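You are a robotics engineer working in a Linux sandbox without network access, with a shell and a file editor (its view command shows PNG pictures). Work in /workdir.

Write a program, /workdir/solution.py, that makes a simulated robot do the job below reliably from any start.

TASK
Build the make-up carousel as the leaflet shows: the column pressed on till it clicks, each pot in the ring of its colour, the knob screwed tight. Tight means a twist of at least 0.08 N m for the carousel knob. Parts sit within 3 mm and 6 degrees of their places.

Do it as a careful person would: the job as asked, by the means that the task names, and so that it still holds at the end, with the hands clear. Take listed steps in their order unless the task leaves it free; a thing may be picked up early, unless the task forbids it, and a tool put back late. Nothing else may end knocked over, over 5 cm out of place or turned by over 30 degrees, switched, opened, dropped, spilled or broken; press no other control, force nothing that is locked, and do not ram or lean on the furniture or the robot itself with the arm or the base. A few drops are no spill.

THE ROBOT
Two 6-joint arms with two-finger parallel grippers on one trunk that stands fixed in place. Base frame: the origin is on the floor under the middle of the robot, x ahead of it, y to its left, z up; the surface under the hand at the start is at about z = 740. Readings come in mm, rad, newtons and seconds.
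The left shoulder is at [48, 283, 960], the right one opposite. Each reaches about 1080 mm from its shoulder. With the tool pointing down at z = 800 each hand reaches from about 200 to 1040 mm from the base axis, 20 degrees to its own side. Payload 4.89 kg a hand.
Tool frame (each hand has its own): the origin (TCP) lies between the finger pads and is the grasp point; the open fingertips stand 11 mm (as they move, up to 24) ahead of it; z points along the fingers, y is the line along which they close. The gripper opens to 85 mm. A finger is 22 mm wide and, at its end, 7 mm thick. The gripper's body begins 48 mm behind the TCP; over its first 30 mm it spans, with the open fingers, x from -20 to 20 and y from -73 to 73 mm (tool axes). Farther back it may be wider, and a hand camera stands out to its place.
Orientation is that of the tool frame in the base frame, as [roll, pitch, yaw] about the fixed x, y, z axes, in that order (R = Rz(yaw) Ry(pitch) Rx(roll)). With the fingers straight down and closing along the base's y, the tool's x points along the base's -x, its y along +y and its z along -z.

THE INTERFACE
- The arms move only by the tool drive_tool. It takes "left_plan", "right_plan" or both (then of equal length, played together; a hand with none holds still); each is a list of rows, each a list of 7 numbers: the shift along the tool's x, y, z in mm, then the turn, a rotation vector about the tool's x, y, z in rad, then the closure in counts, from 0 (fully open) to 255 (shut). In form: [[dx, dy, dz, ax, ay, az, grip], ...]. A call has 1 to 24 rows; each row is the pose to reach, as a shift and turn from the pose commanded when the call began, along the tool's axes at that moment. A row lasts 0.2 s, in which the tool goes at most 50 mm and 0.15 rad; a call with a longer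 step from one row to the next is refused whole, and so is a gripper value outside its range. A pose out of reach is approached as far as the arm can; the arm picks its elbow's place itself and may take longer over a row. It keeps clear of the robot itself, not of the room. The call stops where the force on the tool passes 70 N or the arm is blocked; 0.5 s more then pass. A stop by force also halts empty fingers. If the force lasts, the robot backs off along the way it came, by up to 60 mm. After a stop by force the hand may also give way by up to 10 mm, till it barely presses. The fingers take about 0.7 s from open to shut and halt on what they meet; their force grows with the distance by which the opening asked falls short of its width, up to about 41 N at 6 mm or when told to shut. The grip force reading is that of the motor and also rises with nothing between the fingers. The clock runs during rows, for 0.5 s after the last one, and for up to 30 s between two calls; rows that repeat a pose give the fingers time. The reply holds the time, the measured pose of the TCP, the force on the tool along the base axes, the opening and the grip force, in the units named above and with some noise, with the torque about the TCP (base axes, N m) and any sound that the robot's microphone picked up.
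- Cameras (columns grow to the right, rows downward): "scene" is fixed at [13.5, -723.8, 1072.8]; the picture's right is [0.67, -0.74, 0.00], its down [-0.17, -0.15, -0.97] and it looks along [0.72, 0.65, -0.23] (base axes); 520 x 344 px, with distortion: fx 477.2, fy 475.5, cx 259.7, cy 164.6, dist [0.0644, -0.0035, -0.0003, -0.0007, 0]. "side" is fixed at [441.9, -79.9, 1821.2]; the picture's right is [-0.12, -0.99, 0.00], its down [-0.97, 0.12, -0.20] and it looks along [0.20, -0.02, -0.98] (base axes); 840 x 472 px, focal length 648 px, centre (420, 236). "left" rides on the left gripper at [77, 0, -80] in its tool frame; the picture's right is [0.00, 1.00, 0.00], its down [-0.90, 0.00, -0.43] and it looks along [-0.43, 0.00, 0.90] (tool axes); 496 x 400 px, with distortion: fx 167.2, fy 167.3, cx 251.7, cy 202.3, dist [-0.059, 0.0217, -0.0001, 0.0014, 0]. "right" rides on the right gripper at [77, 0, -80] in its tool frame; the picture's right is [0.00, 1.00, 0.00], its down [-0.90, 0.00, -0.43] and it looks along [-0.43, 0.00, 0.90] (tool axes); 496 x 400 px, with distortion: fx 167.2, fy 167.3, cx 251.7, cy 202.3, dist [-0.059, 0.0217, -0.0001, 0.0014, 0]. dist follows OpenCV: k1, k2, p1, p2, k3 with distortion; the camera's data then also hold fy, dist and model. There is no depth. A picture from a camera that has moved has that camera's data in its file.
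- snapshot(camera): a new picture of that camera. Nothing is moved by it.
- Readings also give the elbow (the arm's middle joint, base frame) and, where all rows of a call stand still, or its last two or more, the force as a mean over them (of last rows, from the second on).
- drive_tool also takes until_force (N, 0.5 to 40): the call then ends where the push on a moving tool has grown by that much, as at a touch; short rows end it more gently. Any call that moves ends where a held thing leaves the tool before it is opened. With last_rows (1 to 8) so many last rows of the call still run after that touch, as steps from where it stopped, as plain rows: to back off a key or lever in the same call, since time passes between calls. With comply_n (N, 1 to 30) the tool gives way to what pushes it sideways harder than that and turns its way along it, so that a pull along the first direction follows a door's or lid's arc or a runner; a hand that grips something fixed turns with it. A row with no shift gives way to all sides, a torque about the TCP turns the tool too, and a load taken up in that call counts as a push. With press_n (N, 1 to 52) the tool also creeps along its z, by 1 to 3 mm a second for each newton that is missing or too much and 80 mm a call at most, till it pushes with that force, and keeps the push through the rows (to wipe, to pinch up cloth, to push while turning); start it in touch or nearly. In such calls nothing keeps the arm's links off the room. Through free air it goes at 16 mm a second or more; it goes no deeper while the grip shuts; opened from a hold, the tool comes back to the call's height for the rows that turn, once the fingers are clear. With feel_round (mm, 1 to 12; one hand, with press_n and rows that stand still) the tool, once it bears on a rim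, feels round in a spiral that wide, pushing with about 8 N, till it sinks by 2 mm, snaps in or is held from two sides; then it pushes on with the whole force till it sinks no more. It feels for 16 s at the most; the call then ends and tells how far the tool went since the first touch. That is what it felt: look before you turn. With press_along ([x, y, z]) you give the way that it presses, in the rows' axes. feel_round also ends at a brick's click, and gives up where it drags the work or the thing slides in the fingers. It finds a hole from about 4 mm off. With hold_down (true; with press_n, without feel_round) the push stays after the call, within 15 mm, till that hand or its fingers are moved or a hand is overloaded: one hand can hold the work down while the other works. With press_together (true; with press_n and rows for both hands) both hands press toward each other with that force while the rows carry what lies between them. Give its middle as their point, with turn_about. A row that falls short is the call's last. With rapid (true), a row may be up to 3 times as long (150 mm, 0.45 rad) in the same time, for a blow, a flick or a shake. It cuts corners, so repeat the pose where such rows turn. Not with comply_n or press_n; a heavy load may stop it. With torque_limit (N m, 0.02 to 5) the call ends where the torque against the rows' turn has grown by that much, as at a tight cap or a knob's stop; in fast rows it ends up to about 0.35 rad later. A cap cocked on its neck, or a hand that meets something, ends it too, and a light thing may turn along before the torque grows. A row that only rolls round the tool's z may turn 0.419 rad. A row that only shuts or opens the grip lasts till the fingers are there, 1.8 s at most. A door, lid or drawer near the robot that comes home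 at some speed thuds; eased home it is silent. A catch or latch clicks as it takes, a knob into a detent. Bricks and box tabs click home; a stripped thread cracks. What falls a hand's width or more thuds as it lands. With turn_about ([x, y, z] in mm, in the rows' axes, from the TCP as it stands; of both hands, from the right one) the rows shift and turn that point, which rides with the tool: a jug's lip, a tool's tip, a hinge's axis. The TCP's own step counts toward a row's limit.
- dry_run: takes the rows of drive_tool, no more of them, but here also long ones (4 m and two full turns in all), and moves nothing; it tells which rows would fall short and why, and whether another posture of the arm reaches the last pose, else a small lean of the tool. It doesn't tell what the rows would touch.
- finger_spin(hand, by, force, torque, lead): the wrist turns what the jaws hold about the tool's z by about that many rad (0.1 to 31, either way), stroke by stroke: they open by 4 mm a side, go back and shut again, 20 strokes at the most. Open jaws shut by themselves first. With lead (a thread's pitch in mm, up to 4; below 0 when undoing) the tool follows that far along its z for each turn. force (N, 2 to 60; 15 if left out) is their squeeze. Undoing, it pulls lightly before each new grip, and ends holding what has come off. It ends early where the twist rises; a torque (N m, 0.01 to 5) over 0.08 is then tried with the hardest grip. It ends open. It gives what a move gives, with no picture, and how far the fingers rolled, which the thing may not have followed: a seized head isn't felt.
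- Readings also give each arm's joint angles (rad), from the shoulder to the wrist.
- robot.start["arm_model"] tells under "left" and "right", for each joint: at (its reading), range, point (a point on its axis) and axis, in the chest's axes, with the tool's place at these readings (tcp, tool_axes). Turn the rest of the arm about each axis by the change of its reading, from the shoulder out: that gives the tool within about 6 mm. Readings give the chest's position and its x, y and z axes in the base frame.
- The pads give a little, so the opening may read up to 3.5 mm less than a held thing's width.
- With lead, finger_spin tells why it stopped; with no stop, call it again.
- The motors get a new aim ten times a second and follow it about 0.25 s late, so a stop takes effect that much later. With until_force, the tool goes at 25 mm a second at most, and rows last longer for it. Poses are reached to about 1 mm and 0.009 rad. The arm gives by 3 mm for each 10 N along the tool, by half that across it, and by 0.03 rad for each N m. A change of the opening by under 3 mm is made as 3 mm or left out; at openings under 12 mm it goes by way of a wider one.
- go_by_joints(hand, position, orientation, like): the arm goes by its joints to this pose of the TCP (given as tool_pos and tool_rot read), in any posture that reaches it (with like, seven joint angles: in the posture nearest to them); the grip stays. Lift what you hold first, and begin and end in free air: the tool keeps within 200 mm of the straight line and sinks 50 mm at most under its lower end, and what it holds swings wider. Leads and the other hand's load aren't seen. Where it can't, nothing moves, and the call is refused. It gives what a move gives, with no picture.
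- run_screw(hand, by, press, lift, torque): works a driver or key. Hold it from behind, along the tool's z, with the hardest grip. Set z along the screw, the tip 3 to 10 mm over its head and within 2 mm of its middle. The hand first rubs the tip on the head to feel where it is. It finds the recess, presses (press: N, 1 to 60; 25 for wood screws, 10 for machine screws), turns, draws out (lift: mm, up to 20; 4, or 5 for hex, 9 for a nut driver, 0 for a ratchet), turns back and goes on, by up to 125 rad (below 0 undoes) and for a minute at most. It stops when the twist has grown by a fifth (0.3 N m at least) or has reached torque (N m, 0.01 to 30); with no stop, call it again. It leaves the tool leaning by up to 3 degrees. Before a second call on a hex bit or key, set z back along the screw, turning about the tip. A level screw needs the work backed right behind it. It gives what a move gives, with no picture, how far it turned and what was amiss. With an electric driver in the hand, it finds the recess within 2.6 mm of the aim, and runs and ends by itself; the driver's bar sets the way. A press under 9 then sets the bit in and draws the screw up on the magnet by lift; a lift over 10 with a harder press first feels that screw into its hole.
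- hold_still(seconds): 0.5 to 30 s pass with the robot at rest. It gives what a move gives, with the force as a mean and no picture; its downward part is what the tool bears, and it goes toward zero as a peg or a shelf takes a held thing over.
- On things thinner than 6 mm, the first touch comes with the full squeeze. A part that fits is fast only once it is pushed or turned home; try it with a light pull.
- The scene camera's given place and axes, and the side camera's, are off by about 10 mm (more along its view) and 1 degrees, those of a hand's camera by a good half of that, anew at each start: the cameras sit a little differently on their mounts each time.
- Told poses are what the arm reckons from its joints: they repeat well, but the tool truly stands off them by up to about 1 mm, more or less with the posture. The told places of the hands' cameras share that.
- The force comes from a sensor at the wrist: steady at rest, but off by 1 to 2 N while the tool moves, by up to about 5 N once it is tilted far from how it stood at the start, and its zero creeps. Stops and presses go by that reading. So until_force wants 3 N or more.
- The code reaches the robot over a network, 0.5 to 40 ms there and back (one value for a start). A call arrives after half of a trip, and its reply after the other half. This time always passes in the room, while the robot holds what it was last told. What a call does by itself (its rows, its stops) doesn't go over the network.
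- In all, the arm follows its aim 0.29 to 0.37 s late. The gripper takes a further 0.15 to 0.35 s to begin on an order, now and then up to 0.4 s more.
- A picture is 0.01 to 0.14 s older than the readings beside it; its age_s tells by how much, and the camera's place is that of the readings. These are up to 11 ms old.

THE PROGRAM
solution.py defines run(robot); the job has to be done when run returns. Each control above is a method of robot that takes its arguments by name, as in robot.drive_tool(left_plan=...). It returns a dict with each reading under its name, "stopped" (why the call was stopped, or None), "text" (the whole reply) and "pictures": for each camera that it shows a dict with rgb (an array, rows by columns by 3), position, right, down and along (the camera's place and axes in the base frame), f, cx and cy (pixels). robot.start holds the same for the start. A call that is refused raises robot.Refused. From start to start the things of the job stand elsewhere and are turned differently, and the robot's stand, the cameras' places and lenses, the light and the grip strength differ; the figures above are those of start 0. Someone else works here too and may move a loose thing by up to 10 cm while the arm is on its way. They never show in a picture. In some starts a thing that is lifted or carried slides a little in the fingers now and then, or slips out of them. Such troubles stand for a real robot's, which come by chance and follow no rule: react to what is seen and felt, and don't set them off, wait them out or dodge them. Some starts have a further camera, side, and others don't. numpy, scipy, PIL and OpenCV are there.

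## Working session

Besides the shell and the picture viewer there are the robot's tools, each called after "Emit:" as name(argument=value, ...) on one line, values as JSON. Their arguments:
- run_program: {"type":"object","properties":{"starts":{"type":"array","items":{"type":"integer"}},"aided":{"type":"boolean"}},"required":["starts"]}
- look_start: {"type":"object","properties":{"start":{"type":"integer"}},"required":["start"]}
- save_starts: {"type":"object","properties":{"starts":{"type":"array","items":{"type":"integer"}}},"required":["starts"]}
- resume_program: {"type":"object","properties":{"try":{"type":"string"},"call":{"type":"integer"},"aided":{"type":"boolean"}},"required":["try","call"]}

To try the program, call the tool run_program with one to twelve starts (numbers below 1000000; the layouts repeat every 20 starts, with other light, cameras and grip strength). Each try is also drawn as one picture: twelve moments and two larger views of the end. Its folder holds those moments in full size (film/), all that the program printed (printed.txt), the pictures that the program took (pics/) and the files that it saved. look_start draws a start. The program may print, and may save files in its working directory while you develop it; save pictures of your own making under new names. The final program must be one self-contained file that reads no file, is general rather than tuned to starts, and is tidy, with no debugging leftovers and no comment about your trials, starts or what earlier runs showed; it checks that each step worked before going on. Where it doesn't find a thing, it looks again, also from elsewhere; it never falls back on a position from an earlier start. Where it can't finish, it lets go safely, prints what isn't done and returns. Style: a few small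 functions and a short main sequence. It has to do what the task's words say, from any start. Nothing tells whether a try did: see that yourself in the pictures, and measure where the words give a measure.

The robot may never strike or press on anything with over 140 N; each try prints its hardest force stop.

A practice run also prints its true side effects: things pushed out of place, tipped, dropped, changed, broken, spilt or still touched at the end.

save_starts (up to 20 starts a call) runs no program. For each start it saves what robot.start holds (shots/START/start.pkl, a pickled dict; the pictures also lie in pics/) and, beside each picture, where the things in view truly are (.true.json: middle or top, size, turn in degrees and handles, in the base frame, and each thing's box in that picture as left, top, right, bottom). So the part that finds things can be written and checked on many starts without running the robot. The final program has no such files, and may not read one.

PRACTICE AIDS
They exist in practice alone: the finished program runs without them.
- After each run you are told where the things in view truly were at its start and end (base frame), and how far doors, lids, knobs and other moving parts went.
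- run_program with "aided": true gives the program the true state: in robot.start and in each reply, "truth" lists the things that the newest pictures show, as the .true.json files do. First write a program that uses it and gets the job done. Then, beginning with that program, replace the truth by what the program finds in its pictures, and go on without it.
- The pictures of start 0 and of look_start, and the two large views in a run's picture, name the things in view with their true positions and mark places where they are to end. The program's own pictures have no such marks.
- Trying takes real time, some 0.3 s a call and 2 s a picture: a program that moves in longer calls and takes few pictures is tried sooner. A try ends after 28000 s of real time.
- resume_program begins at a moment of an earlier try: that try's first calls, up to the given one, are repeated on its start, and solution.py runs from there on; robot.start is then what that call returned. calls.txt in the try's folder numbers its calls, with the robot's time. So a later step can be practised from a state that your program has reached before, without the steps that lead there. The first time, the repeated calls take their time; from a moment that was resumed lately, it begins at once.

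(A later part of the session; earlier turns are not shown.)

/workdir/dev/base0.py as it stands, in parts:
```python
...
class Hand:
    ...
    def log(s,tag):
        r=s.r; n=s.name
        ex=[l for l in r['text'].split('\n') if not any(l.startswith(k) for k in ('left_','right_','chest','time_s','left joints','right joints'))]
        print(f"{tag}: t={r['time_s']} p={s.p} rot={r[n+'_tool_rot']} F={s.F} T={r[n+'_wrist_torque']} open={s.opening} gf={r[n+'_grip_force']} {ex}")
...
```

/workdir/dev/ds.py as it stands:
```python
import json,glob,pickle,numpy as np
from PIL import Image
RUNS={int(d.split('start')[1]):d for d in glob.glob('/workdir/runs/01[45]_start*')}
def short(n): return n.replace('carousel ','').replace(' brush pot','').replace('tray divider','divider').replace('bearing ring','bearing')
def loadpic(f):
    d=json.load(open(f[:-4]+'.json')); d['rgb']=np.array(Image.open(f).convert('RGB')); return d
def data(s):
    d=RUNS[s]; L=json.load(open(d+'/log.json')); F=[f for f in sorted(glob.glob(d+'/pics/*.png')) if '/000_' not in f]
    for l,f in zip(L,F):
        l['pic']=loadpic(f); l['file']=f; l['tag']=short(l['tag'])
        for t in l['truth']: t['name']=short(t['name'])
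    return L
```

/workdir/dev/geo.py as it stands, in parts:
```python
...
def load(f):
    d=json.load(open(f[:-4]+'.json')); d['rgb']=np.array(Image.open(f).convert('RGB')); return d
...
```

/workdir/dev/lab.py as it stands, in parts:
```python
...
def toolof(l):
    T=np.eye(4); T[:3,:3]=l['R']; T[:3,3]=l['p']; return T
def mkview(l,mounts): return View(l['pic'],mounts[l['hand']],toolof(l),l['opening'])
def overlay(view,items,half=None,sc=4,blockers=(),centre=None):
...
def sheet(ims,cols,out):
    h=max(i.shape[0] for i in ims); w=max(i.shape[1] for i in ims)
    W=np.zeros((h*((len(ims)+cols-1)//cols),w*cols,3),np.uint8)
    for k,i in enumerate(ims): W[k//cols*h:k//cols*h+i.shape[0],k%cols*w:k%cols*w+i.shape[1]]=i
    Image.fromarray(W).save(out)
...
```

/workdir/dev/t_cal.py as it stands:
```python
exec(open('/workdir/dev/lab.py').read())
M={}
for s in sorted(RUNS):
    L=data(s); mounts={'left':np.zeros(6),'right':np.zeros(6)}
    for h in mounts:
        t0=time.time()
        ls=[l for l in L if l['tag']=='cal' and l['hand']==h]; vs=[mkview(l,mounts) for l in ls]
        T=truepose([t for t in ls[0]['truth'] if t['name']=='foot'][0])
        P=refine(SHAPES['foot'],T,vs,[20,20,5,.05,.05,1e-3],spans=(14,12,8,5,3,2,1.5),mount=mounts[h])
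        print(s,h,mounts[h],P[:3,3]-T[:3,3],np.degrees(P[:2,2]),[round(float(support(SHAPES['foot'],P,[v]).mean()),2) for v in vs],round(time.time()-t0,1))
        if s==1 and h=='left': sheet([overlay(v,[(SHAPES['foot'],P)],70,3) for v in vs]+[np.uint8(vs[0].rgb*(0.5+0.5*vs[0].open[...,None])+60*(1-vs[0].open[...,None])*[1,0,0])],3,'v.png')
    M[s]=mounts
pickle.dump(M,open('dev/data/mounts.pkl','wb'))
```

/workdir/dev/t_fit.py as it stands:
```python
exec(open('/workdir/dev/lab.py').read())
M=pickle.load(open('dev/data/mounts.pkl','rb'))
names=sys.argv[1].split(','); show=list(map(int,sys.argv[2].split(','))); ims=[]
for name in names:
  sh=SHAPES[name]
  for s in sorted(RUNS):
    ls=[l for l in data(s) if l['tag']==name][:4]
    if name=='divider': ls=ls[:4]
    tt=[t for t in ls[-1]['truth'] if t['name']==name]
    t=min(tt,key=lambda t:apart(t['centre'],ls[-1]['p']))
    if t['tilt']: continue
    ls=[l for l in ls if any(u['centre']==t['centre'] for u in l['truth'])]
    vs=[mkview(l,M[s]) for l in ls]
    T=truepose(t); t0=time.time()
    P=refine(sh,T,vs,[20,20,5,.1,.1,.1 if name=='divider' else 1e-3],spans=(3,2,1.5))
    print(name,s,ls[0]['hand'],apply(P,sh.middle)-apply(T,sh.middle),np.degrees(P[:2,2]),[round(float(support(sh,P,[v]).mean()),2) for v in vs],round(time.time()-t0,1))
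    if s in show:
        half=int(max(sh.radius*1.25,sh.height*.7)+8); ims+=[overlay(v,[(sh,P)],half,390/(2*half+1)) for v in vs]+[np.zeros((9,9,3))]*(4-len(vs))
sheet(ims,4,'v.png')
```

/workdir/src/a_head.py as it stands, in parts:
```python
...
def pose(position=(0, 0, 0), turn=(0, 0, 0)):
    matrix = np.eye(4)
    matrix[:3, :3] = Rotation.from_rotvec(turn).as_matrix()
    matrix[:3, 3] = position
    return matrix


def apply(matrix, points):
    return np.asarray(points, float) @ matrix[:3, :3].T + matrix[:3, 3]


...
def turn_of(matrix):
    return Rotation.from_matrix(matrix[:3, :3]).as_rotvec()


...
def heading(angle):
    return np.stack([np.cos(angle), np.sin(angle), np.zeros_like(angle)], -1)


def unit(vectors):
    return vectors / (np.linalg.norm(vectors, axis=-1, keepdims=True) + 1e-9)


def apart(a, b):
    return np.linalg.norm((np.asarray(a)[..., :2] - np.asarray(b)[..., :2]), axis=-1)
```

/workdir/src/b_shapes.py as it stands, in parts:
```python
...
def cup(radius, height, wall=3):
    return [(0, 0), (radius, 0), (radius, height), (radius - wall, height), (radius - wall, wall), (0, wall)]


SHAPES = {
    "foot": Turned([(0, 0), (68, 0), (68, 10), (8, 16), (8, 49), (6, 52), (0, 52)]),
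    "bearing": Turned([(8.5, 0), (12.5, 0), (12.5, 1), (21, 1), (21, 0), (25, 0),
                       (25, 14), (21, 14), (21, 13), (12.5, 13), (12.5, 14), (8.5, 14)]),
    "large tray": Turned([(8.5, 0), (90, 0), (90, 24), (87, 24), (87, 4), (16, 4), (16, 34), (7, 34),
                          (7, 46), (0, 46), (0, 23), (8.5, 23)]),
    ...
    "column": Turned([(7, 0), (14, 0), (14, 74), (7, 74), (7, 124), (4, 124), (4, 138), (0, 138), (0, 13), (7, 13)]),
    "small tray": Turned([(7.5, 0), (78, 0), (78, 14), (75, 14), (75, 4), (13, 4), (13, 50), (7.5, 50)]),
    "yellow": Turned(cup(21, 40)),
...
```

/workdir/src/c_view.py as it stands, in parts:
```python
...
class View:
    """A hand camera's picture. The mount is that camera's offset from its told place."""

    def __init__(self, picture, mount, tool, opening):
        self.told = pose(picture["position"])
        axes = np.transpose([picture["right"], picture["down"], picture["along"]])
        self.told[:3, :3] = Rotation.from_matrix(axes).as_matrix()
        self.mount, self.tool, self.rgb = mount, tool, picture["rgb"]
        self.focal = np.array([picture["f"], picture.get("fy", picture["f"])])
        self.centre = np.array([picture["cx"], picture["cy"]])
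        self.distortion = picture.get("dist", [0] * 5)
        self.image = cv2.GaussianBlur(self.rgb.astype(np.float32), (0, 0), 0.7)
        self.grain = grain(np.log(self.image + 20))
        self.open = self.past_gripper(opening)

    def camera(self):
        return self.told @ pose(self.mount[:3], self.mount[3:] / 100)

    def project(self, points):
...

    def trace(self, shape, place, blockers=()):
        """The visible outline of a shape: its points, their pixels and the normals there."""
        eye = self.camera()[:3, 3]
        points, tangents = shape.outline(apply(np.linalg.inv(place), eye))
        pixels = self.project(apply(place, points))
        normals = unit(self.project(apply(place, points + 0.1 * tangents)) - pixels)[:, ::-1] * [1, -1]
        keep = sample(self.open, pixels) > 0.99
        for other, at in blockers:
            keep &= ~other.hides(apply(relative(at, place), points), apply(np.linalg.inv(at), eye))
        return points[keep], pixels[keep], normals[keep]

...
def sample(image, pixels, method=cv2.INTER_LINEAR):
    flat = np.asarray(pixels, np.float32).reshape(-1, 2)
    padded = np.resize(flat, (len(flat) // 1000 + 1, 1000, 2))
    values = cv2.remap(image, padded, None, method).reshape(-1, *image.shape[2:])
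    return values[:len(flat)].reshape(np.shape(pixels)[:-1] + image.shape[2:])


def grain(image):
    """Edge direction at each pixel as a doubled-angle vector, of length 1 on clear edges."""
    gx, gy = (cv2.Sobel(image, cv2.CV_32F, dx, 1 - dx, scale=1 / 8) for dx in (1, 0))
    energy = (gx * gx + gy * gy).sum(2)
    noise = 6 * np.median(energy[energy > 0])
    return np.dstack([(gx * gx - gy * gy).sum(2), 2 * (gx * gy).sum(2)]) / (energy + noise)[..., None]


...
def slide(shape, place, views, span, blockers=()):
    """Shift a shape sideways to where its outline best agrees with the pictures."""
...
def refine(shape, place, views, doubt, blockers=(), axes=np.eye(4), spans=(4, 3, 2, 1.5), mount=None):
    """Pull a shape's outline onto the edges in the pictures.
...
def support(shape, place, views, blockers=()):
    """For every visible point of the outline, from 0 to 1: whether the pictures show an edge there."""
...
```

View /workdir/v.png

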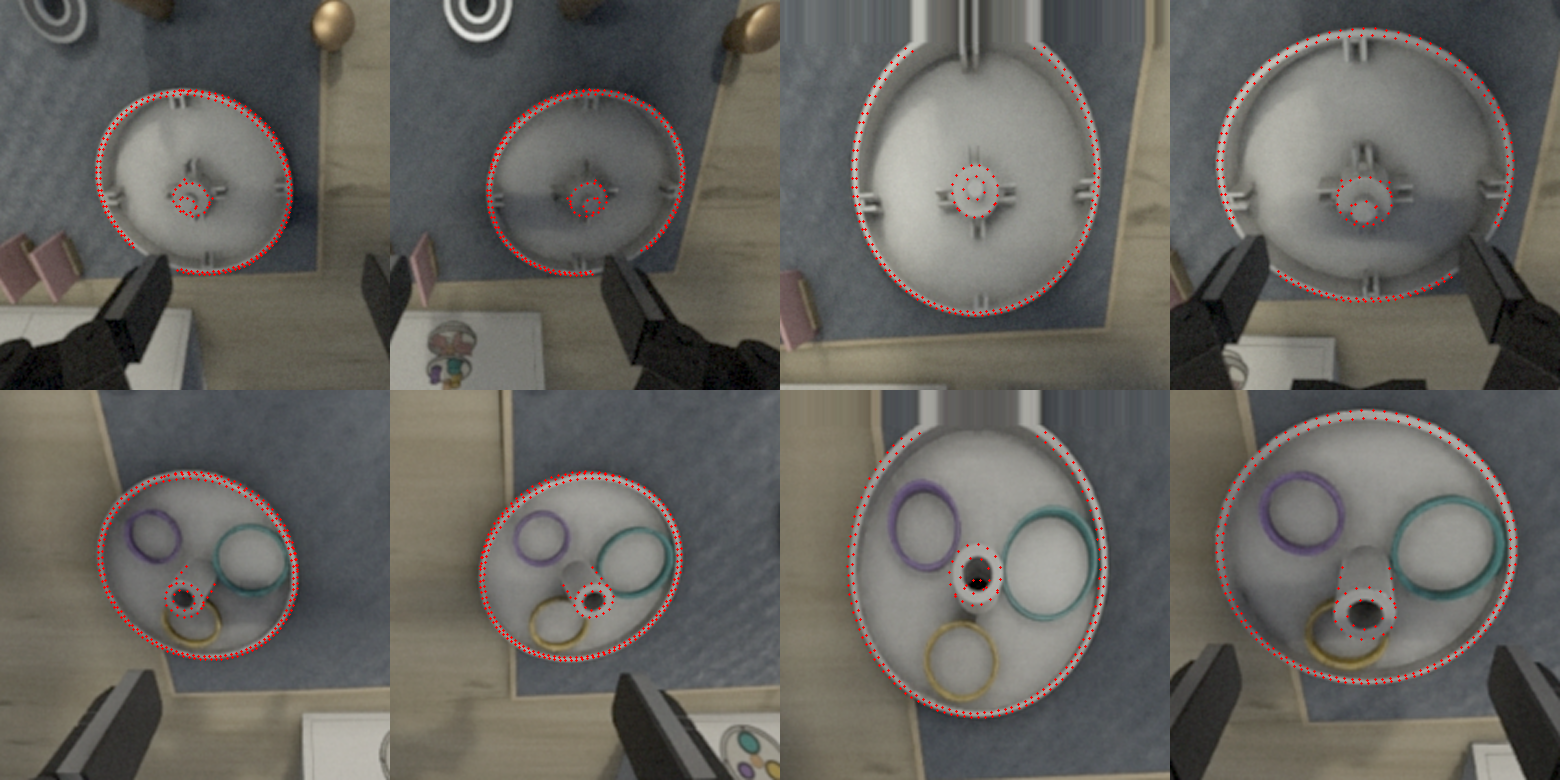

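```bash
cd /workdir; python dev/t_fit.py "yellow,knob,column,divider,bearing" 13,7 | awk '{print}' | cut -c1-110; python dev/t_fit.py "yellow,knob,column,divider,bearing" 7 >/dev/null
```

```text
yellow 1 right [-0.85  0.69  0.05] [0.71 0.31] [0.52, 0.69, 0.54, 0.75] 0.1
yellow 4 right [-0.64 -0.45  0.53] [ 0.23 -0.54] [0.52, 0.6, 0.66, 0.7] 0.1
yellow 6 right [0.29 0.09 0.39] [-0.35  0.55] [0.61, 0.69, 0.37, 0.85] 0.1
yellow 7 right [-0.46 -0.82  2.35] [1.88 1.02] [0.55, 0.71, 0.69, 0.69] 0.1
yellow 8 right [-0.23 -0.03 -1.  ] [1.77 0.27] [0.36, 0.52, 0.42, 0.56] 0.1
yellow 11 right [-0.47 -0.    0.62] [-0.54  0.51] [0.53, 0.64, 0.4, 0.76] 0.1
yellow 13 right [ 0.44 -0.02  2.  ] [-0.12  0.28] [0.68, 0.82, 0.81, 0.73] 0.1
yellow 16 right [-0.55  0.76  0.81] [ 0.01 -0.07] [0.77, 0.83, 0.91, 0.86] 0.1
yellow 17 right [-0.16 -0.34  0.63] [0.57 0.53] [0.58, 0.66, 0.66, 0.82] 0.1
knob 1 left [-0.47  0.3   0.04] [-1.84  0.49] [0.6, 0.71, 0.53, 0.67] 0.1
knob 2 left [ 0.9  -1.82 -0.53] [-1.86  0.87] [0.63, 0.7, 0.81, 0.52] 0.1
knob 3 left [-0.48 -0.77  0.09] [ 2.92 -2.7 ] [0.45, 0.59, 0.67] 0.1
knob 4 left [-2.1  -1.    0.17] [0.99 2.83] [0.44, 0.46, 0.68] 0.1
knob 5 left [-0.62 -1.6  -0.55] [-1.14  0.44] [0.55, 0.67, 0.59] 0.1
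knob 6 left [ 0.1  -0.05 -3.  ] [0.84 3.17] [0.3, 0.4, 0.4] 0.1
knob 7 left [-0.1  -0.65  0.58] [-0.89 -0.27] [0.67, 0.8, 0.85] 0.1
knob 11 left [-1.57 -0.    0.32] [-0.9  -0.45] [0.66, 0.75, 0.72] 0.1
knob 16 left [ 0.63  0.39 -2.32] [-1.86  3.37] [0.45, 0.54, 0.34] 0.1
knob 17 left [ 0.12 -0.28 -0.59] [-3.47 -0.62] [0.59, 0.59, 0.59, 0.62] 0.1
column 1 left [-0.19  0.98 -1.12] [ 0.39 -0.19] [0.56, 0.38, 0.4] 0.1
column 2 left [ 1.11 -1.   -0.46] [0.16 0.06] [0.57, 0.42, 0.55] 0.1
column 3 left [ 0.57 -0.88  0.7 ] [0.98 0.17] [0.63, 0.49, 0.53] 0.1
column 4 left [-1.52 -0.87  0.22] [0.52 0.46] [0.54, 0.4, 0.52] 0.1
column 5 left [ 0.3  -0.97  0.61] [-0.07 -0.03] [0.52, 0.34, 0.47] 0.1
column 6 left [-0.4   0.62 -0.36] [0.4  0.01] [0.44, 0.35, 0.41] 0.0
column 7 left [ 0.47 -0.1   0.44] [ 0.36 -0.14] [0.63, 0.53, 0.57] 0.0
column 8 left [-0.28 -0.32  0.95] [ 0.47 -0.39] [0.59, 0.52, 0.52] 0.1
column 11 left [-0.73  0.14  0.43] [ 0.8  -0.16] [0.57, 0.46, 0.56] 0.1
column 13 left [-0.23 -0.8   1.47] [ 0.32 -0.15] [0.58, 0.44, 0.52] 0.1
column 16 left [ 0.21  0.48 -0.1 ] [0.01 0.11] [0.54, 0.45, 0.54] 0.1
column 17 left [ 0.73 -0.81  0.29] [-0.29 -0.13] [0.51, 0.38, 0.45] 0.0
divider 1 left [-0.2   0.83 -0.83] [0.06 0.2 ] [0.55, 0.5, 0.89, 0.76] 0.1
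divider 2 left [ 1.11 -1.05 -1.53] [-0.48 -0.08] [0.54, 0.43, 0.67, 0.46] 0.1
divider 3 left [ 0.49 -0.76 -0.56] [ 1.47 -0.1 ] [0.67, 0.53, 0.81, 0.79] 0.1
divider 4 left [-0.66 -0.73  0.01] [-0.72 -0.91] [0.66, 0.58, 0.81, 0.69] 0.1
divider 5 left [ 0.34 -1.26 -0.29] [-0.22 -0.59] [0.53, 0.48, 0.87, 0.68] 0.0
divider 6 left [-0.85  0.02 -1.36] [0.6  0.65] [0.52, 0.42, 0.67, 0.68] 0.1
divider 7 left [ 0.9  -0.33  0.12] [ 0.13 -0.95] [0.67, 0.62, 0.86, 0.63] 0.1
divider 8 left [-0.54 -0.75  0.66] [0.56 0.57] [0.56, 0.6, 0.78, 0.68] 0.1
divider 11 left [-0.39  0.2   0.23] [ 0.13 -0.28] [0.64, 0.58, 0.8, 0.82] 0.0
divider 13 left [-0.71 -0.96  1.24] [ 0.74 -0.29] [0.61, 0.59, 0.73, 0.72] 0.1
divider 16 left [ 0.48  0.93 -0.59] [-0.17 -0.19] [0.64, 0.47, 0.62, 0.58] 0.0
divider 17 left [ 0.33  0.   -0.64] [-0.71 -0.13] [0.54, 0.52, 0.69, 0.65] 0.1
bearing 1 left [-0.74  0.82 -0.73] [-0.11  0.12] [0.66, 0.63, 0.74] 0.1
bearing 2 left [ 0.93 -0.98 -1.33] [ 1.16 -0.56] [0.64, 0.52, 0.61, 0.5] 0.1
bearing 3 left [-0.19 -1.12  0.21] [ 1.68 -0.55] [0.74, 0.69, 0.81] 0.1
bearing 4 left [-1.5  -0.35  0.16] [ 0.43 -0.37] [0.7, 0.65, 0.77] 0.1
bearing 5 left [-0.57 -0.82 -0.62] [ 1.07 -0.28] [0.64, 0.57, 0.75] 0.1
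bearing 6 left [-0.95 -0.   -1.43] [ 0.48 -1.31] [0.62, 0.68, 0.78] 0.1
bearing 7 left [0.28 0.08 0.54] [ 0.01 -0.72] [0.77, 0.75, 0.81] 0.1
bearing 8 left [-0.63 -0.15  0.39] [ 0.48 -0.84] [0.8, 0.75, 0.82] 0.1
bearing 13 left [-0.66 -0.53  1.21] [ 0.26 -1.02] [0.76, 0.72, 0.77] 0.1
bearing 17 left [ 0.81 -0.93 -0.49] [ 0.05 -0.7 ] [0.63, 0.62, 0.75] 0.1
```

View /workdir/v.png

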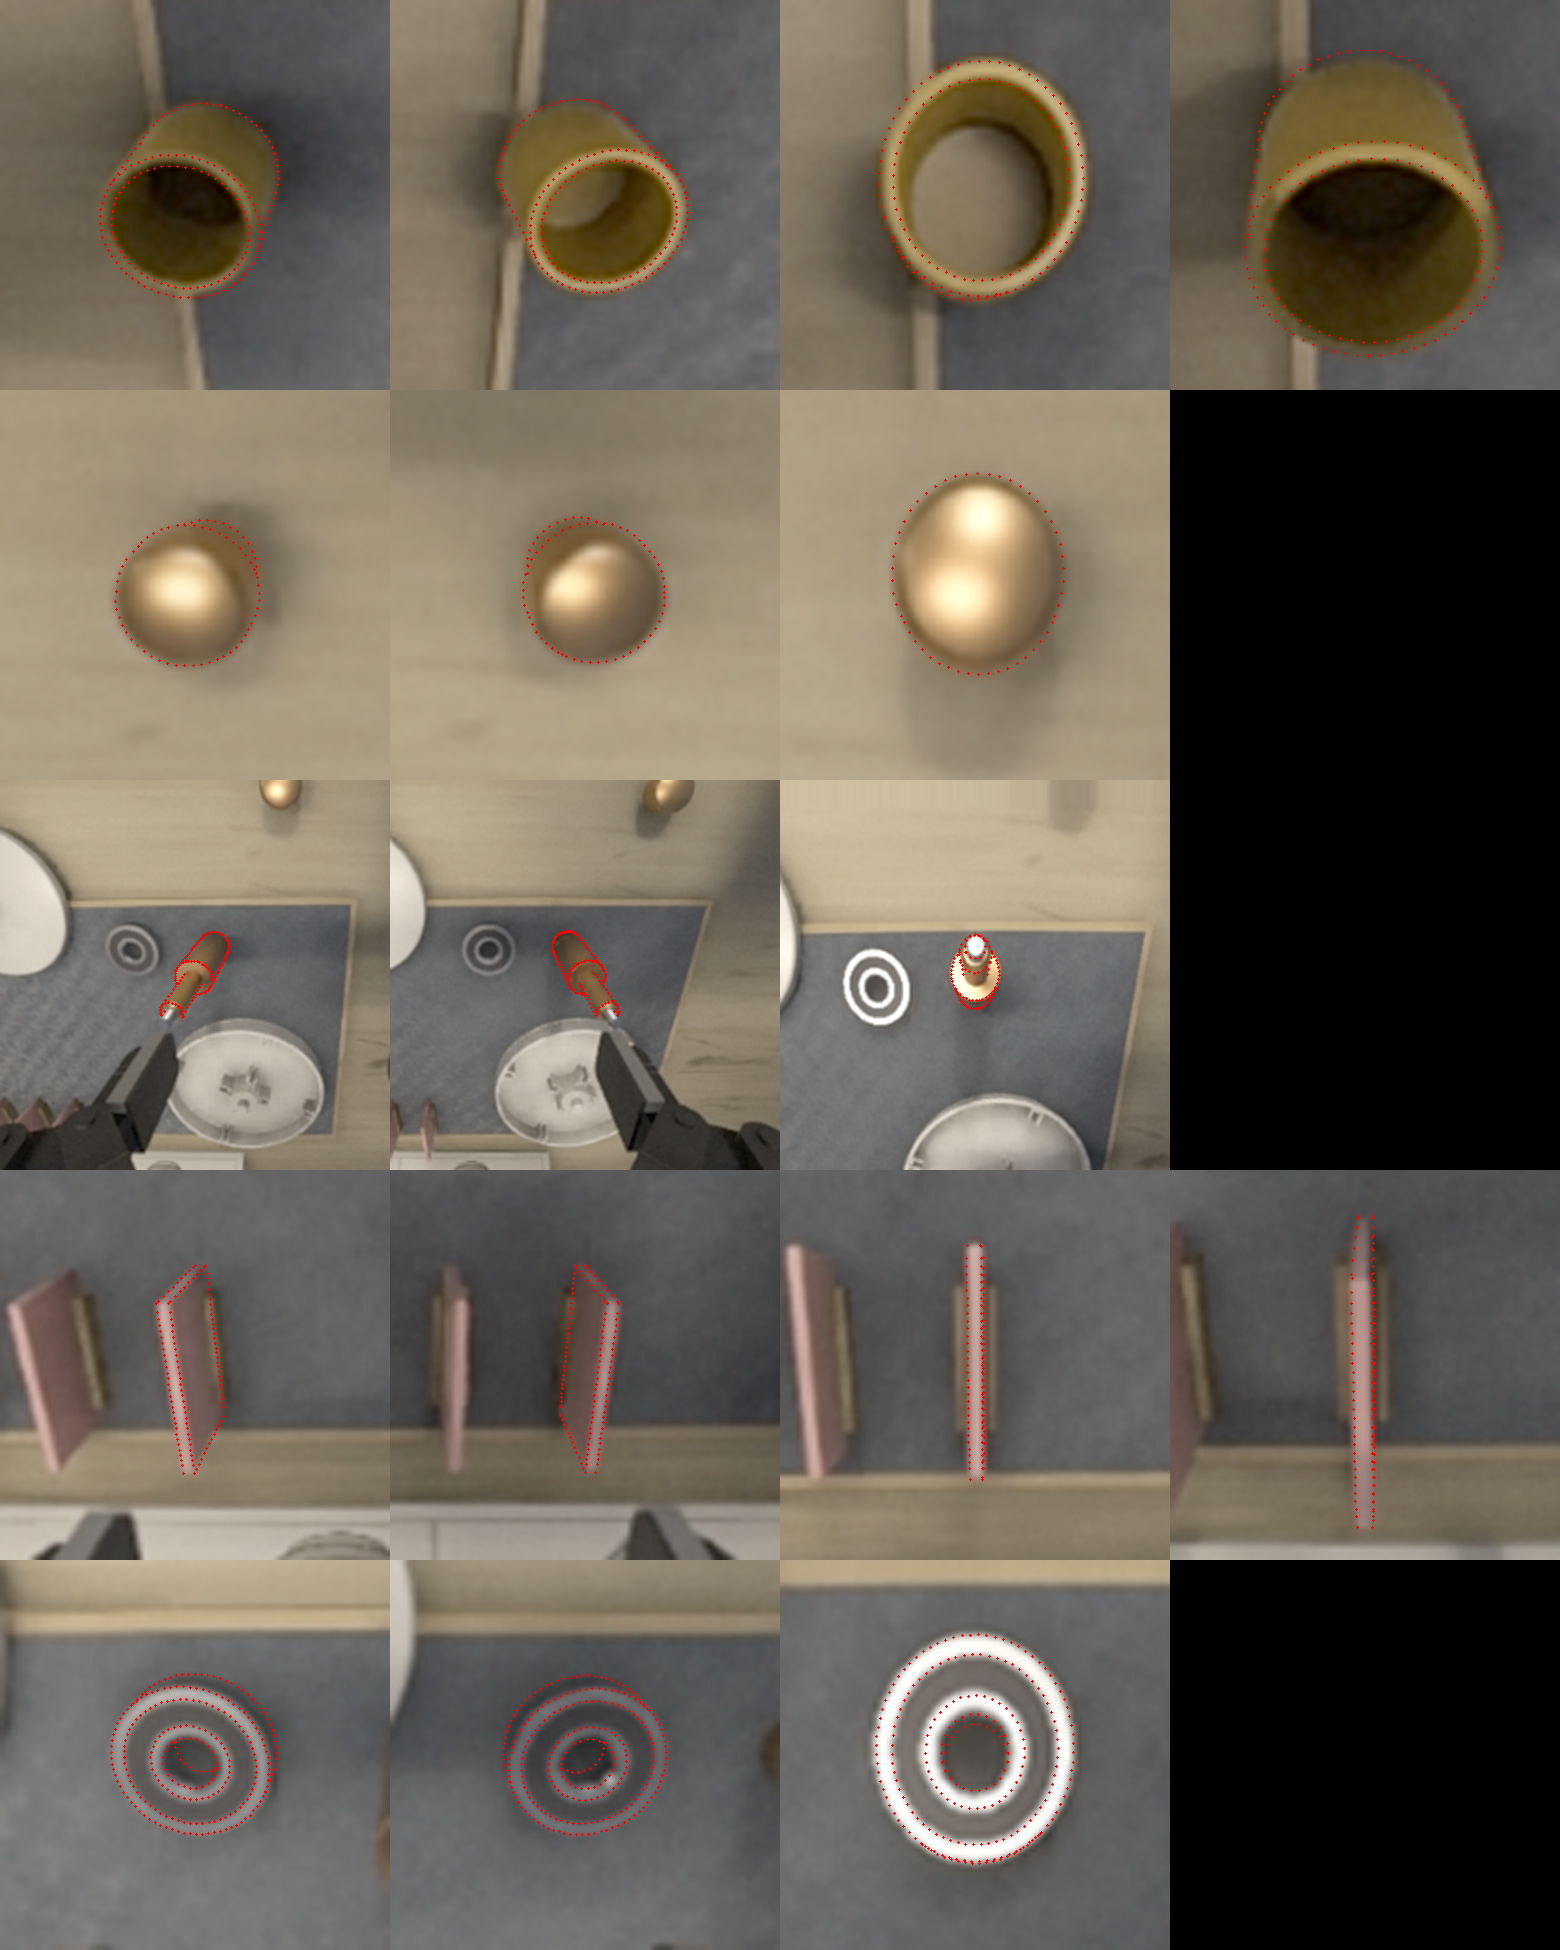

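```bash
cd /workdir; python - <<'EOF'
s=open('src/b_shapes.py').read()
s=s.replace("return [(0, 0), (radius, 0), (radius, height), (radius - wall, height), (radius - wall, wall), (0, wall)]","return [(0, 0), (radius - 2, 0), (radius, 2), (radius, height), (radius - wall, height),\n            (radius - wall, wall), (0, wall)]")
open('src/b_shapes.py','w').write(s)
EOF
cat > dev/t_col.py <<'EOF'
exec(open('/workdir/dev/lab.py').read())
M=pickle.load(open('dev/data/mounts.pkl','rb'))
rng=np.random.default_rng(0)
cols={'teal':(0,200,200),'yellow':(230,200,0),'purple':(160,0,255),'divider':(255,100,160),'knob':(255,0,0),'column':(120,50,0),'foot':(0,0,0),'table':(0,160,0),'felt':(0,0,255),'border':(130,130,130)}
ims=[np.full((700,700,3),255,np.uint8) for _ in range(2)]
for s in sorted(RUNS):
    L=data(s)
    for h in ('left','right'):
        l=[l for l in L if l['tag']=='cal' and l['hand']==h][0]; v=mkview(l,M[s])
        c=np.array([t for t in l['truth'] if t['name']=='foot'][0]['centre'])
        w=np.median(sample(v.image,v.project(c*[1,1,0]+[0,0,760]+45*heading(np.arange(20)*.314))),0); w=w/w.mean()
        for l in [l for l in L if l['hand']==h and l['tag']=='survey']:
            v=mkview(l,M[s]); P={}
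            for t in l['truth']:
                c=np.array(t['centre'])
                if t['name'] in('teal','yellow','purple','knob','divider'): P.setdefault(t['name'],[]).extend(c+rng.uniform(-1,1,(12,3))*np.array(t['size'])*0.25)
                if t['name']=='column': P['column']=c+rng.uniform(-1,1,(12,3))*[5,5,25]-[0,0,35]
                if t['name']=='parts board':
                    P['felt']=c+rng.uniform(-1,1,(12,3))*[20,50,0]+[50,80,0]; P['table']=c+rng.uniform(-1,1,(24,3))*[40,300,0]+[-280,0,-10]
            for k,X in P.items():
                u=v.project(np.array(X)); ok=sample(v.open,u)>.99
                for im,ww in zip(ims,(w,np.ones(3))):
                  for r,g,b in np.log(sample(v.image,u[ok])/ww+8):
                    cv2.circle(im,(int(350+(r-g)*330),int(480-((r+g)/2-b)*330)),1,cols[k],-1)
for im in ims:
    for k in np.arange(-1,1.5,.25):
        cv2.line(im,(int(350+k*330),0),(int(350+k*330),700),(200,200,200) if k else (0,0,0)); cv2.line(im,(0,int(480-k*330)),(700,int(480-k*330)),(200,200,200) if k else (0,0,0))
sheet(ims,2,'v.png')
EOF
python dev/t_col.py
```

```text
(no output)
```

View /workdir/v.png

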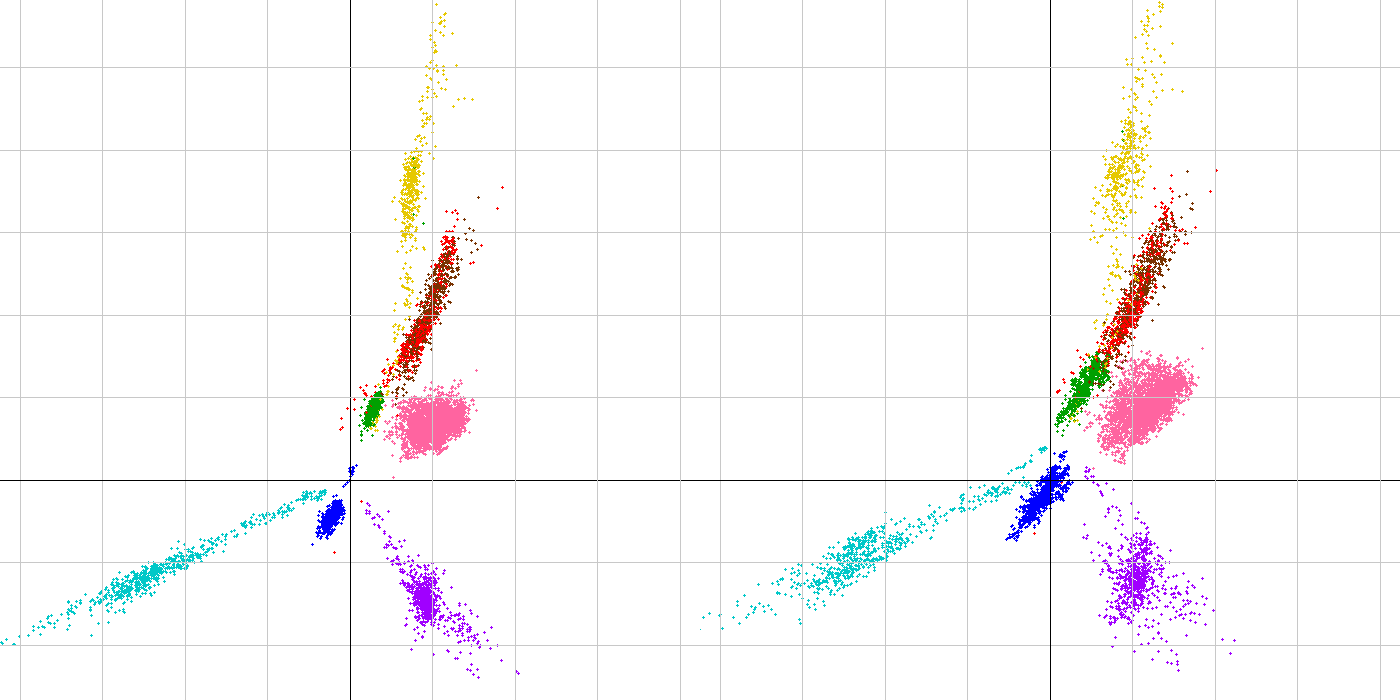

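```bash
cd /workdir; python - <<'EOF'
s=open('src/c_view.py').read()
s=s.replace('''    """A hand camera's picture. The mount is that camera's offset from its told place."""

    def __init__(self, picture, mount, tool, opening):''','''    """A hand camera's picture. Mount and white are that camera's offset and colour cast."""

    def __init__(self, picture, mount, white, tool, opening):''')
s=s.replace('''        self.mount, self.tool, self.rgb = mount, tool, picture["rgb"]
''','''        self.mount, self.white, self.tool, self.rgb = mount, white, tool, picture["rgb"]
''')
s=s.replace('''    def trace(self''','''    def showing(self, colour, pixels):
        """1 at those of the pixels that are nearest to this colour, else 0."""
        red, green, blue = np.moveaxis(np.log(sample(self.image, pixels) / self.white + 8), -1, 0)
        tint = red - green + 1j * ((red + green) / 2 - blue)
        gaps = {name: np.abs(tint[..., None] - tints).min(-1) for name, tints in TINTS.items()}
        return np.float32(gaps[colour] <= np.min(list(gaps.values()), 0))

    def trace(self''')
open('src/c_view.py','w').write(s)
s=open('src/b_shapes.py').read()
s=s.rstrip()+'''
POTS = ("yellow", "purple", "teal")
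COLOURS = {"divider": "pink", "column": "copper", "knob": "copper", **{pot: pot for pot in POTS}}
TINTS = {  # log ratios: red over green, and (as the imaginary part) yellow over blue
    "white": [0], "felt": [-0.06 - 0.11j], "wood": [0.07 + 0.2j, 0.1 + 0.32j, 0.11 + 0.45j],
    "copper": [0.2 + 0.42j, 0.29 + 0.65j], "pink": [0.22 + 0.15j, 0.32 + 0.2j],
    "yellow": [0.15 + 0.65j, 0.2 + 1j], "purple": [0.12 - 0.22j, 0.25 - 0.4j], "teal": [-0.3 - 0.12j, -0.6 - 0.3j],
}

'''
open('src/b_shapes.py','w').write(s)
s=open('dev/lab.py').read()
s=s.replace("def mkview(l,mounts): return View(l['pic'],mounts[l['hand']],toolof(l),l['opening'])","def mkview(l,mounts): return View(l['pic'],mounts[l['hand']],mounts.get(l['hand']+'w',np.ones(3)),toolof(l),l['opening'])")
open('dev/lab.py','w').write(s)
s=open('dev/t_cal.py').read()
s=s.replace("for h in mounts:","for h in ('left','right'):")
s=s.replace("        if s==1 and","        w=np.median([sample(v.image,v.project(apply(P,45*heading(np.arange(20)*.314)+12*UP))) for v in vs],(0,1)); mounts[h+'w']=w/w.mean()\n        if s==1 and")
open('dev/t_cal.py','w').write(s)
EOF
cat > src/d_find.py <<'EOF'

# ---------------------------------------------------------------- finding parts

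CELL = 3.0
RIMS = {"foot": (10, 65, 71), "large tray": (24, 85, 92), "small tray": (14, 73, 80), "bearing": (14, 7, 26)}


def floor_grid(low, high, height):
    x, y = np.meshgrid(np.arange(low[0], high[0], CELL), np.arange(low[1], high[1], CELL), indexing="ij")
    return np.dstack([x, y, np.full_like(x, height)])


def overlay_views(views, grid, measure):
    """Average what the views measure at the points of a level grid, trusting steep views most."""
    total, weights = 0, 0.02
    for view in views:
        pixels = view.project(grid)
        weight = sample(view.open, pixels) * unit(view.camera()[:3, 3] - grid)[..., 2].clip(0) ** 4
        total, weights = total + weight * measure(view, pixels), weights + weight
    return total / weights


def roundness(view, pixels, inner, outer):
    """How well the edges round each grid point follow circles of these radii."""
    steps = np.arange(-32, 33) * CELL
    offsets = steps + 1j * steps[:, None]
    band = (abs(offsets) > inner) & (abs(offsets) < outer)
    kernel = band * np.exp(2j * np.angle(offsets)) / band.sum()
    edges = grain(np.log(sample(view.image, pixels) + 20)) * sample(view.open, pixels)[..., None]
    return cv2.filter2D(edges[..., 0], -1, kernel.real) + cv2.filter2D(edges[..., 1], -1, kernel.imag)


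def likely_spots(name, views, low, high, taken=(), count=3):
    """The likeliest places of a part within a rectangle, leaving out the taken (centre, radius) discs."""
    if name in RIMS:
        height, inner, outer = RIMS[name]
        grid = floor_grid(np.subtract(low, outer), np.add(high, outer), TABLE + 6 + height)
        heat = overlay_views(views, grid, lambda view, pixels: roundness(view, pixels, inner, outer))
        tinted = overlay_views(views, grid, lambda view, pixels: 1 - sum(view.showing(c, pixels) for c in ("white", "felt")))
        heat *= 1 - cv2.GaussianBlur(tinted, (0, 0), outer / 2 / CELL)
    else:
        grid = floor_grid(low, high, TABLE + (40 if name == "divider" else 24))
        heat = overlay_views(views, grid, lambda view, pixels: view.showing(COLOURS[name], pixels))
        heat = cv2.GaussianBlur(heat, (0, 0), 9 / CELL)
    heat[(grid[..., :2] < low).any(-1) | (grid[..., :2] > high).any(-1)] = 0
    for centre, radius in taken:
        heat[apart(grid, centre) < radius] = 0
    spots = []
    while len(spots) < count and heat.max() > 0.08:
        spots.append(grid[np.unravel_index(heat.argmax(), heat.shape)][:2])
        heat[apart(grid, spots[-1]) < 36] = 0
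    return spots


def rests(name):
    """The ways in which a part may rest: (turn, height of its middle over the table)."""
    shape = SHAPES[name]
    around = np.arange(12) * np.pi / 6
    if name == "divider":
        return ([(pose(turn=yaw / 2 * UP), shape.height / 2) for yaw in around]
                + [(pose(turn=yaw / 2 * UP) @ pose(turn=(np.pi / 2, 0, 0)), 2) for yaw in around])
    ways = [(pose(), shape.height / 2)]
    if shape.radius < 30 and name != "column":
        ways += [(pose(turn=0.27 * heading(yaw)), shape.height / 2) for yaw in around[::2]]
    if name in COLOURS:
        ways += [(pose(turn=(np.pi, 0, 0)), shape.height / 2)]
        ways += [(pose(turn=np.pi / 2 * heading(yaw)), shape.radius) for yaw in around]
    return ways


def colour_share(name, place, views):
    shape = SHAPES[name]
    shares = []
    for view in views:
        points = view.trace(shape, place)[0]
        inside = points * ([0.9, 0, 1] if name == "divider" else [0.7, 0.7, 0.85]) + 0.15 * shape.middle
        shares.append(view.showing(COLOURS[name], view.project(apply(place, inside))))
    return np.concatenate(shares).sum() / max(sum(map(len, shares)), 1)


def best_fit(name, spot, views):
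    """The pose near a spot that explains the pictures best, and the evidence for it."""
    shape = SHAPES[name]
    doubt = (10, 10, 5, 0.15, 0.15, 0.15)
    tries = []
    for turn, height in rests(name):
        place = pose((*spot, TABLE + 5 + height)) @ turn @ pose(-shape.middle)
        tries.append(slide(shape, place, views, 30 if name == "column" else 14))
    tries.sort(key=lambda found: -found[1])
    places = [refine(shape, place, views, doubt) for place, _ in tries[:5]]
    evidence = [(support(shape, place, views) - 0.25).sum() for place in places]
    return places[int(np.argmax(evidence))], max(evidence)

EOF
python dev/t_cal.py > /dev/null
cat > dev/t_find.py <<'EOF'
exec(open('/workdir/dev/lab.py').read())
M=pickle.load(open('dev/data/mounts.pkl','rb'))
for s in sorted(RUNS):
    L=data(s); ls=[l for l in L if l['tag']=='survey']; vs=[mkview(l,M[s]) for l in ls]
    out=[]; t0=time.time()
    for name in SHAPES:
        tt=[t['centre'] for l in ls[:4] for t in l['truth'] if t['name']==name] or [t['centre'] for l in ls for t in l['truth'] if t['name']==name]
        sp=likely_spots(name,vs,(280,-650),(930,560),count=5)
        out.append(name[:5]+':'+','.join(f'{apart(tt,p).min():.0f}' for p in sp))
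    print(s,' '.join(out),round(time.time()-t0))
EOF
python dev/t_find.py
```

```text
1 foot:1,254,279,304,316 beari:2,445,399,368,414 large:3,524,280,329,511 divid:3,1,6,9,108 colum:178,1,37,35,74 small:1,251,509,545,517 yello:3,36,529,36 purpl:3,37,192,35,383 teal:1,362,36,36,37 knob:6,181,188,212,204 6
2 foot:2,308,391,423,429 beari:1,245,322,280,297 large:1,594,36,630,37 divid:4,7,4,580,4 colum:394,328,434,562,457 small:4,602,322,616,638 yello:1,37,35,36,37 purpl:2,234,37,38,198 teal:17,20,27,184,36 knob:387,216,273,600,297 6
3 foot:2,246,314,303,349 beari:1,412,474,408,436 large:4,517,481,300,40 divid:1,9,610,6,1 colum:453,429,420,444,120 small:3,495,266,519,480 yello:7,32,40,473,493 purpl:3,34,237,35,362 teal:3,35,336,37,533 knob:340,340,324,362,3 6
4 foot:1,262,314,359,340 beari:1,403,466,400,368 large:3,465,501,36,346 divid:6,11,6,10,25 colum:132,5,370,391,399 small:1,473,283,501,459 yello:4,32,33,37,36 purpl:1,253,37,35,37 teal:17,19,29,34,109 knob:5,133,260,275,453 6
5 foot:2,348,298,278,334 beari:1,479,553,503,456 large:2,36,38,36,35 divid:2,4,5,4,112 colum:132,1,35,37,72 small:3,575,369,603,561 yello:4,34,38,492,40 purpl:2,35,221,34,35 teal:1,37,371,35,37 knob:7,137,131,170,134 6
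6 foot:1,218,318,299,354 beari:1,428,494,498,422 large:1,539,36,338,36 divid:2,1,6,3,109 colum:870,857,853,855,852 small:3,534,239,549,576 yello:15,21,448 purpl:3,273,37,437,262 teal:1,393,37,35,36 knob:1002,991,988,991,987 6
7 foot:2,344,282,342,303 beari:1,388,456,452,397 large:2,502,466,37,35 divid:4,4,6,2,116 colum:142,16,21,52,450 small:1,474,510,351,506 yello:4,39,33,423,36 purpl:2,35,178,37,36 teal:20,16,362,296,31 knob:4,145,158,152,348 6
8 foot:1,271,314,368,322 beari:0,355,418,427,385 large:2,592,340,566,37 divid:4,4,2,664,1 colum:916,861,876,897,905 small:1,574,281,582,611 yello:13,23,494,35 purpl:3,34,38,160,153 teal:8,29,333,33,33 knob:1106,1049,1064,1085,1090 6
11 foot:1,281,277,246,278 beari:2,411,453,374,363 large:3,536,284,37,34 divid:5,8,5,5,28 colum:853,865,851,864,859 small:2,532,302,559,524 yello:15,21 purpl:2,251,36,35,215 teal:2,34,38,262,36 knob:913,921,903,906,905 6
13 foot:1,317,323,359,335 beari:1,428,454,376,411 large:2,54,511,539,360 divid:1,4,4,3,107 colum:189,5,32,68,40 small:4,510,320,517,545 yello:5,31,36,373,34 purpl:2,202,34,172,457 teal:2,34,324,38,38 knob:6,198,164,131,233 6
16 foot:1,243,274,300,262 beari:2,258,332,284,678 large:2,509,286,473,281 divid:2,4,648,1,672 colum:399,336,611,642,583 small:1,488,243,493,524 yello:2,38,34,37 purpl:6,42,30,99,41 teal:19,18,27,153,36 knob:414,313,646,678,616 5
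17 foot:1,304,305,306,357 beari:3,452,455,521,422 large:4,552,302,339,38 divid:615,5,2,6,4 colum:473,660,731,338,763 small:4,548,323,575,540 yello:10,28,29,39,39 purpl:1,37,143,35,36 teal:2,35,297,34,38 knob:554,771,848,334,883 6
```

```bash
cd /workdir; python - <<'EOF'
s=open('src/d_find.py').read()
s=s.replace('''        grid = floor_grid(low, high, TABLE + (40 if name == "divider" else 24))
        heat = overlay_views(views, grid, lambda view, pixels: view.showing(COLOURS[name], pixels))
        heat = cv2.GaussianBlur(heat, (0, 0), 9 / CELL)
''','''        heat, size = 0, 7 if name in ("divider", "column") else 0.6 * SHAPES[name].radius
        for height in LEVELS.get(name, [24]):
            grid = floor_grid(np.subtract(low, 60), np.add(high, 60), TABLE + height)
            share = overlay_views(views, grid, lambda view, pixels: view.showing(COLOURS[name], pixels))
            heat += cv2.GaussianBlur(share, (0, 0), size / CELL) - 2 * cv2.GaussianBlur(share, (0, 0), 50 / CELL)
''')
s=s.replace('''RIMS = {''','''LEVELS = {"divider": [40], "column": [20, 70]}
RIMS = {''')
s=s.replace('''def rests(name):''','''def find_board(views):
    """The parts board's pose and half sizes, from the felt that covers it."""
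    grid = floor_grid(*AREA, TABLE + 8)
    felt = overlay_views(views, grid, lambda view, pixels: view.showing("felt", pixels)) > 0.5
    _, labels, stats, _ = cv2.connectedComponentsWithStats(cv2.morphologyEx(np.uint8(felt), cv2.MORPH_OPEN, np.ones((5, 5))))
    patch = labels == 1 + stats[1:, cv2.CC_STAT_AREA].argmax()
    centre, size, degrees = cv2.minAreaRect(np.float32(grid[patch][:, :2]))
    yaw = np.radians((degrees + 45) % 90 - 45)
    return pose((*centre, TABLE), yaw * UP), np.sort(size) / 2 + 6


def rests(name):''')
s=s.replace("CELL = 3.0","CELL = 3.0\nAREA = (260, -680), (980, 600)")
open('src/d_find.py','w').write(s)
EOF
cat > dev/t_find.py <<'EOF'
exec(open('/workdir/dev/lab.py').read())
M=pickle.load(open('dev/data/mounts.pkl','rb'))
for s in sorted(RUNS):
    L=data(s); ls=[l for l in L if l['tag']=='survey']; vs=[mkview(l,M[s]) for l in ls]
    out=[]; t0=time.time()
    B,half=find_board(vs); tb=[t for l in L for t in l['truth'] if t['name']=='parts board']
    print('   board',B[:2,3]-(tb[0]['centre'][:2] if tb else 0),np.degrees(turn_of(B)[2]).round(1),half)
    for name in SHAPES:
        tt=[t['centre'] for l in ls[:4] for t in l['truth'] if t['name']==name] or [t['centre'] for l in ls for t in l['truth'] if t['name']==name]
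        sp=likely_spots(name,vs,AREA[0],(B[0,3]+half[0]+10,600),count=5,taken=[(col,30)] if name=='knob' else ())
        if name=='column': col=sp[0]
        out.append(name[:5]+':'+','.join(f'{apart(tt,p).min():.0f}' for p in sp))
    print(s,' '.join(out),round(time.time()-t0))
EOF
python dev/t_find.py
```

```text
   board [-2.5  1. ] 0.0 [154.5 354. ]
1 foot:1,254,279,304,316 beari:2,445,399,368,413 large:3,524,280,328,514 divid:2,8,11,11,25 colum:3,177,160,871,34 small:1,252,509,545,517 yello:2 purpl:5,184,38 teal:2 knob:5,984,898,187 7
   board [-2.33 -2.95] -0.3 [154.32 355.65]
2 foot:2,309,392,423,428 beari:1,245,322,280,681 large:2,594,36,630,34 divid:579,9,642,658,565 colum:2,313,317,374,528 small:3,602,322,616,638 yello:2,36 purpl:1,231 teal:3,34,182 knob:4,873,323,364,220 7
   board [-2.5 -1. ] 0.0 [154.5 354. ]
3 foot:1,244,313,302,335 beari:3,413,475,408,375 large:1,517,481,38,299 divid:612,14,14,11,22 colum:2,434,126,377,465 small:4,495,265,519,480 yello:6 purpl:2,238 teal:4,35 knob:340,2,344,328,377 7
   board [-3.06 -0.75] -0.9 [155.47 356.77]
4 foot:0,263,315,348,359 beari:1,404,465,401,369 large:2,465,501,37,347 divid:8,8,13,12,596 colum:4,136,849,395,293 small:1,473,282,477,506 yello:2 purpl:1,254 teal:4 knob:4,981,301,266,281 7
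   board [-1.3   0.09] 1.2 [156.17 355.09]
5 foot:1,347,295,280,330 beari:0,478,554,502,171 large:1,35,37,36,592 divid:10,10,4,26,14 colum:4,135,869,32,105 small:4,575,369,608,579 yello:5 purpl:1,223 teal:1 knob:7,933,988,126,167 7
   board [-1.4   0.91] 2.9 [156.86 356.64]
6 foot:2,218,318,302,353 beari:0,427,493,498,447 large:1,35,539,36,336 divid:1,8,12,13,23 colum:3,133,887,34,848 small:3,538,239,543,573 yello:12,24 purpl:4,274 teal:1 knob:4,1010,991,110,73 6
   board [-1.2  -0.21] 0.6 [155.93 356.27]
7 foot:1,345,281,340,304 beari:1,388,455,453,521 large:1,502,466,35,288 divid:12,24,7,12,11 colum:6,147,126,42,450 small:3,474,510,342,508 yello:3 purpl:1,178 teal:3,293,35 knob:3,149,347,363,161 6
   board [-0.5  1.5] 0.0 [154.5 355.5]
8 foot:1,271,314,368,322 beari:1,355,417,427,384 large:3,582,340,36,554 divid:12,672,9,24,596 colum:2,173,880,58,209 small:2,574,283,582,611 yello:7,29 purpl:2,154,34 teal:1 knob:5,1073,161,127 6
   board [-3.   0.5] 0.0 [156.  355.5]
11 foot:1,289,280,246,275 beari:1,412,452,375,453 large:2,536,287,37,35 divid:10,4,13,13,565 colum:117,2,308,289,320 small:3,535,302,568,539 yello:12,24 purpl:4,249 teal:3,262 knob:110,415,446,205,255 8
   board [-2.  -0.5] 0.0 [156.  355.5]
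13 foot:1,318,324,335,358 beari:1,427,453,377,414 large:1,54,514,542,360 divid:9,6,12,4,27 colum:186,5,31,885,68 small:3,510,319,519,545 yello:0 purpl:2,200 teal:2,231 knob:202,167,1042,1076,134 7
   board [-4.18 -0.78] 0.5 [157.12 356.05]
16 foot:1,239,274,298,262 beari:1,256,332,285,678 large:3,509,289,284,473 divid:562,678,642,588,7 colum:5,424,325,327,379 small:1,488,244,493,524 yello:2 purpl:2,39,102 teal:4,33,151 knob:3,366,312,391,429 8
   board [-2.04 -0.13] -0.6 [153.11 355.4 ]
17 foot:1,305,305,307,358 beari:4,452,455,521,423 large:3,555,305,338,38 divid:613,6,10,706,586 colum:6,189,451,333,422 small:3,548,323,575,543 yello:6 purpl:3,144,34 teal:2,292 knob:5,270,335,544,232 8
```

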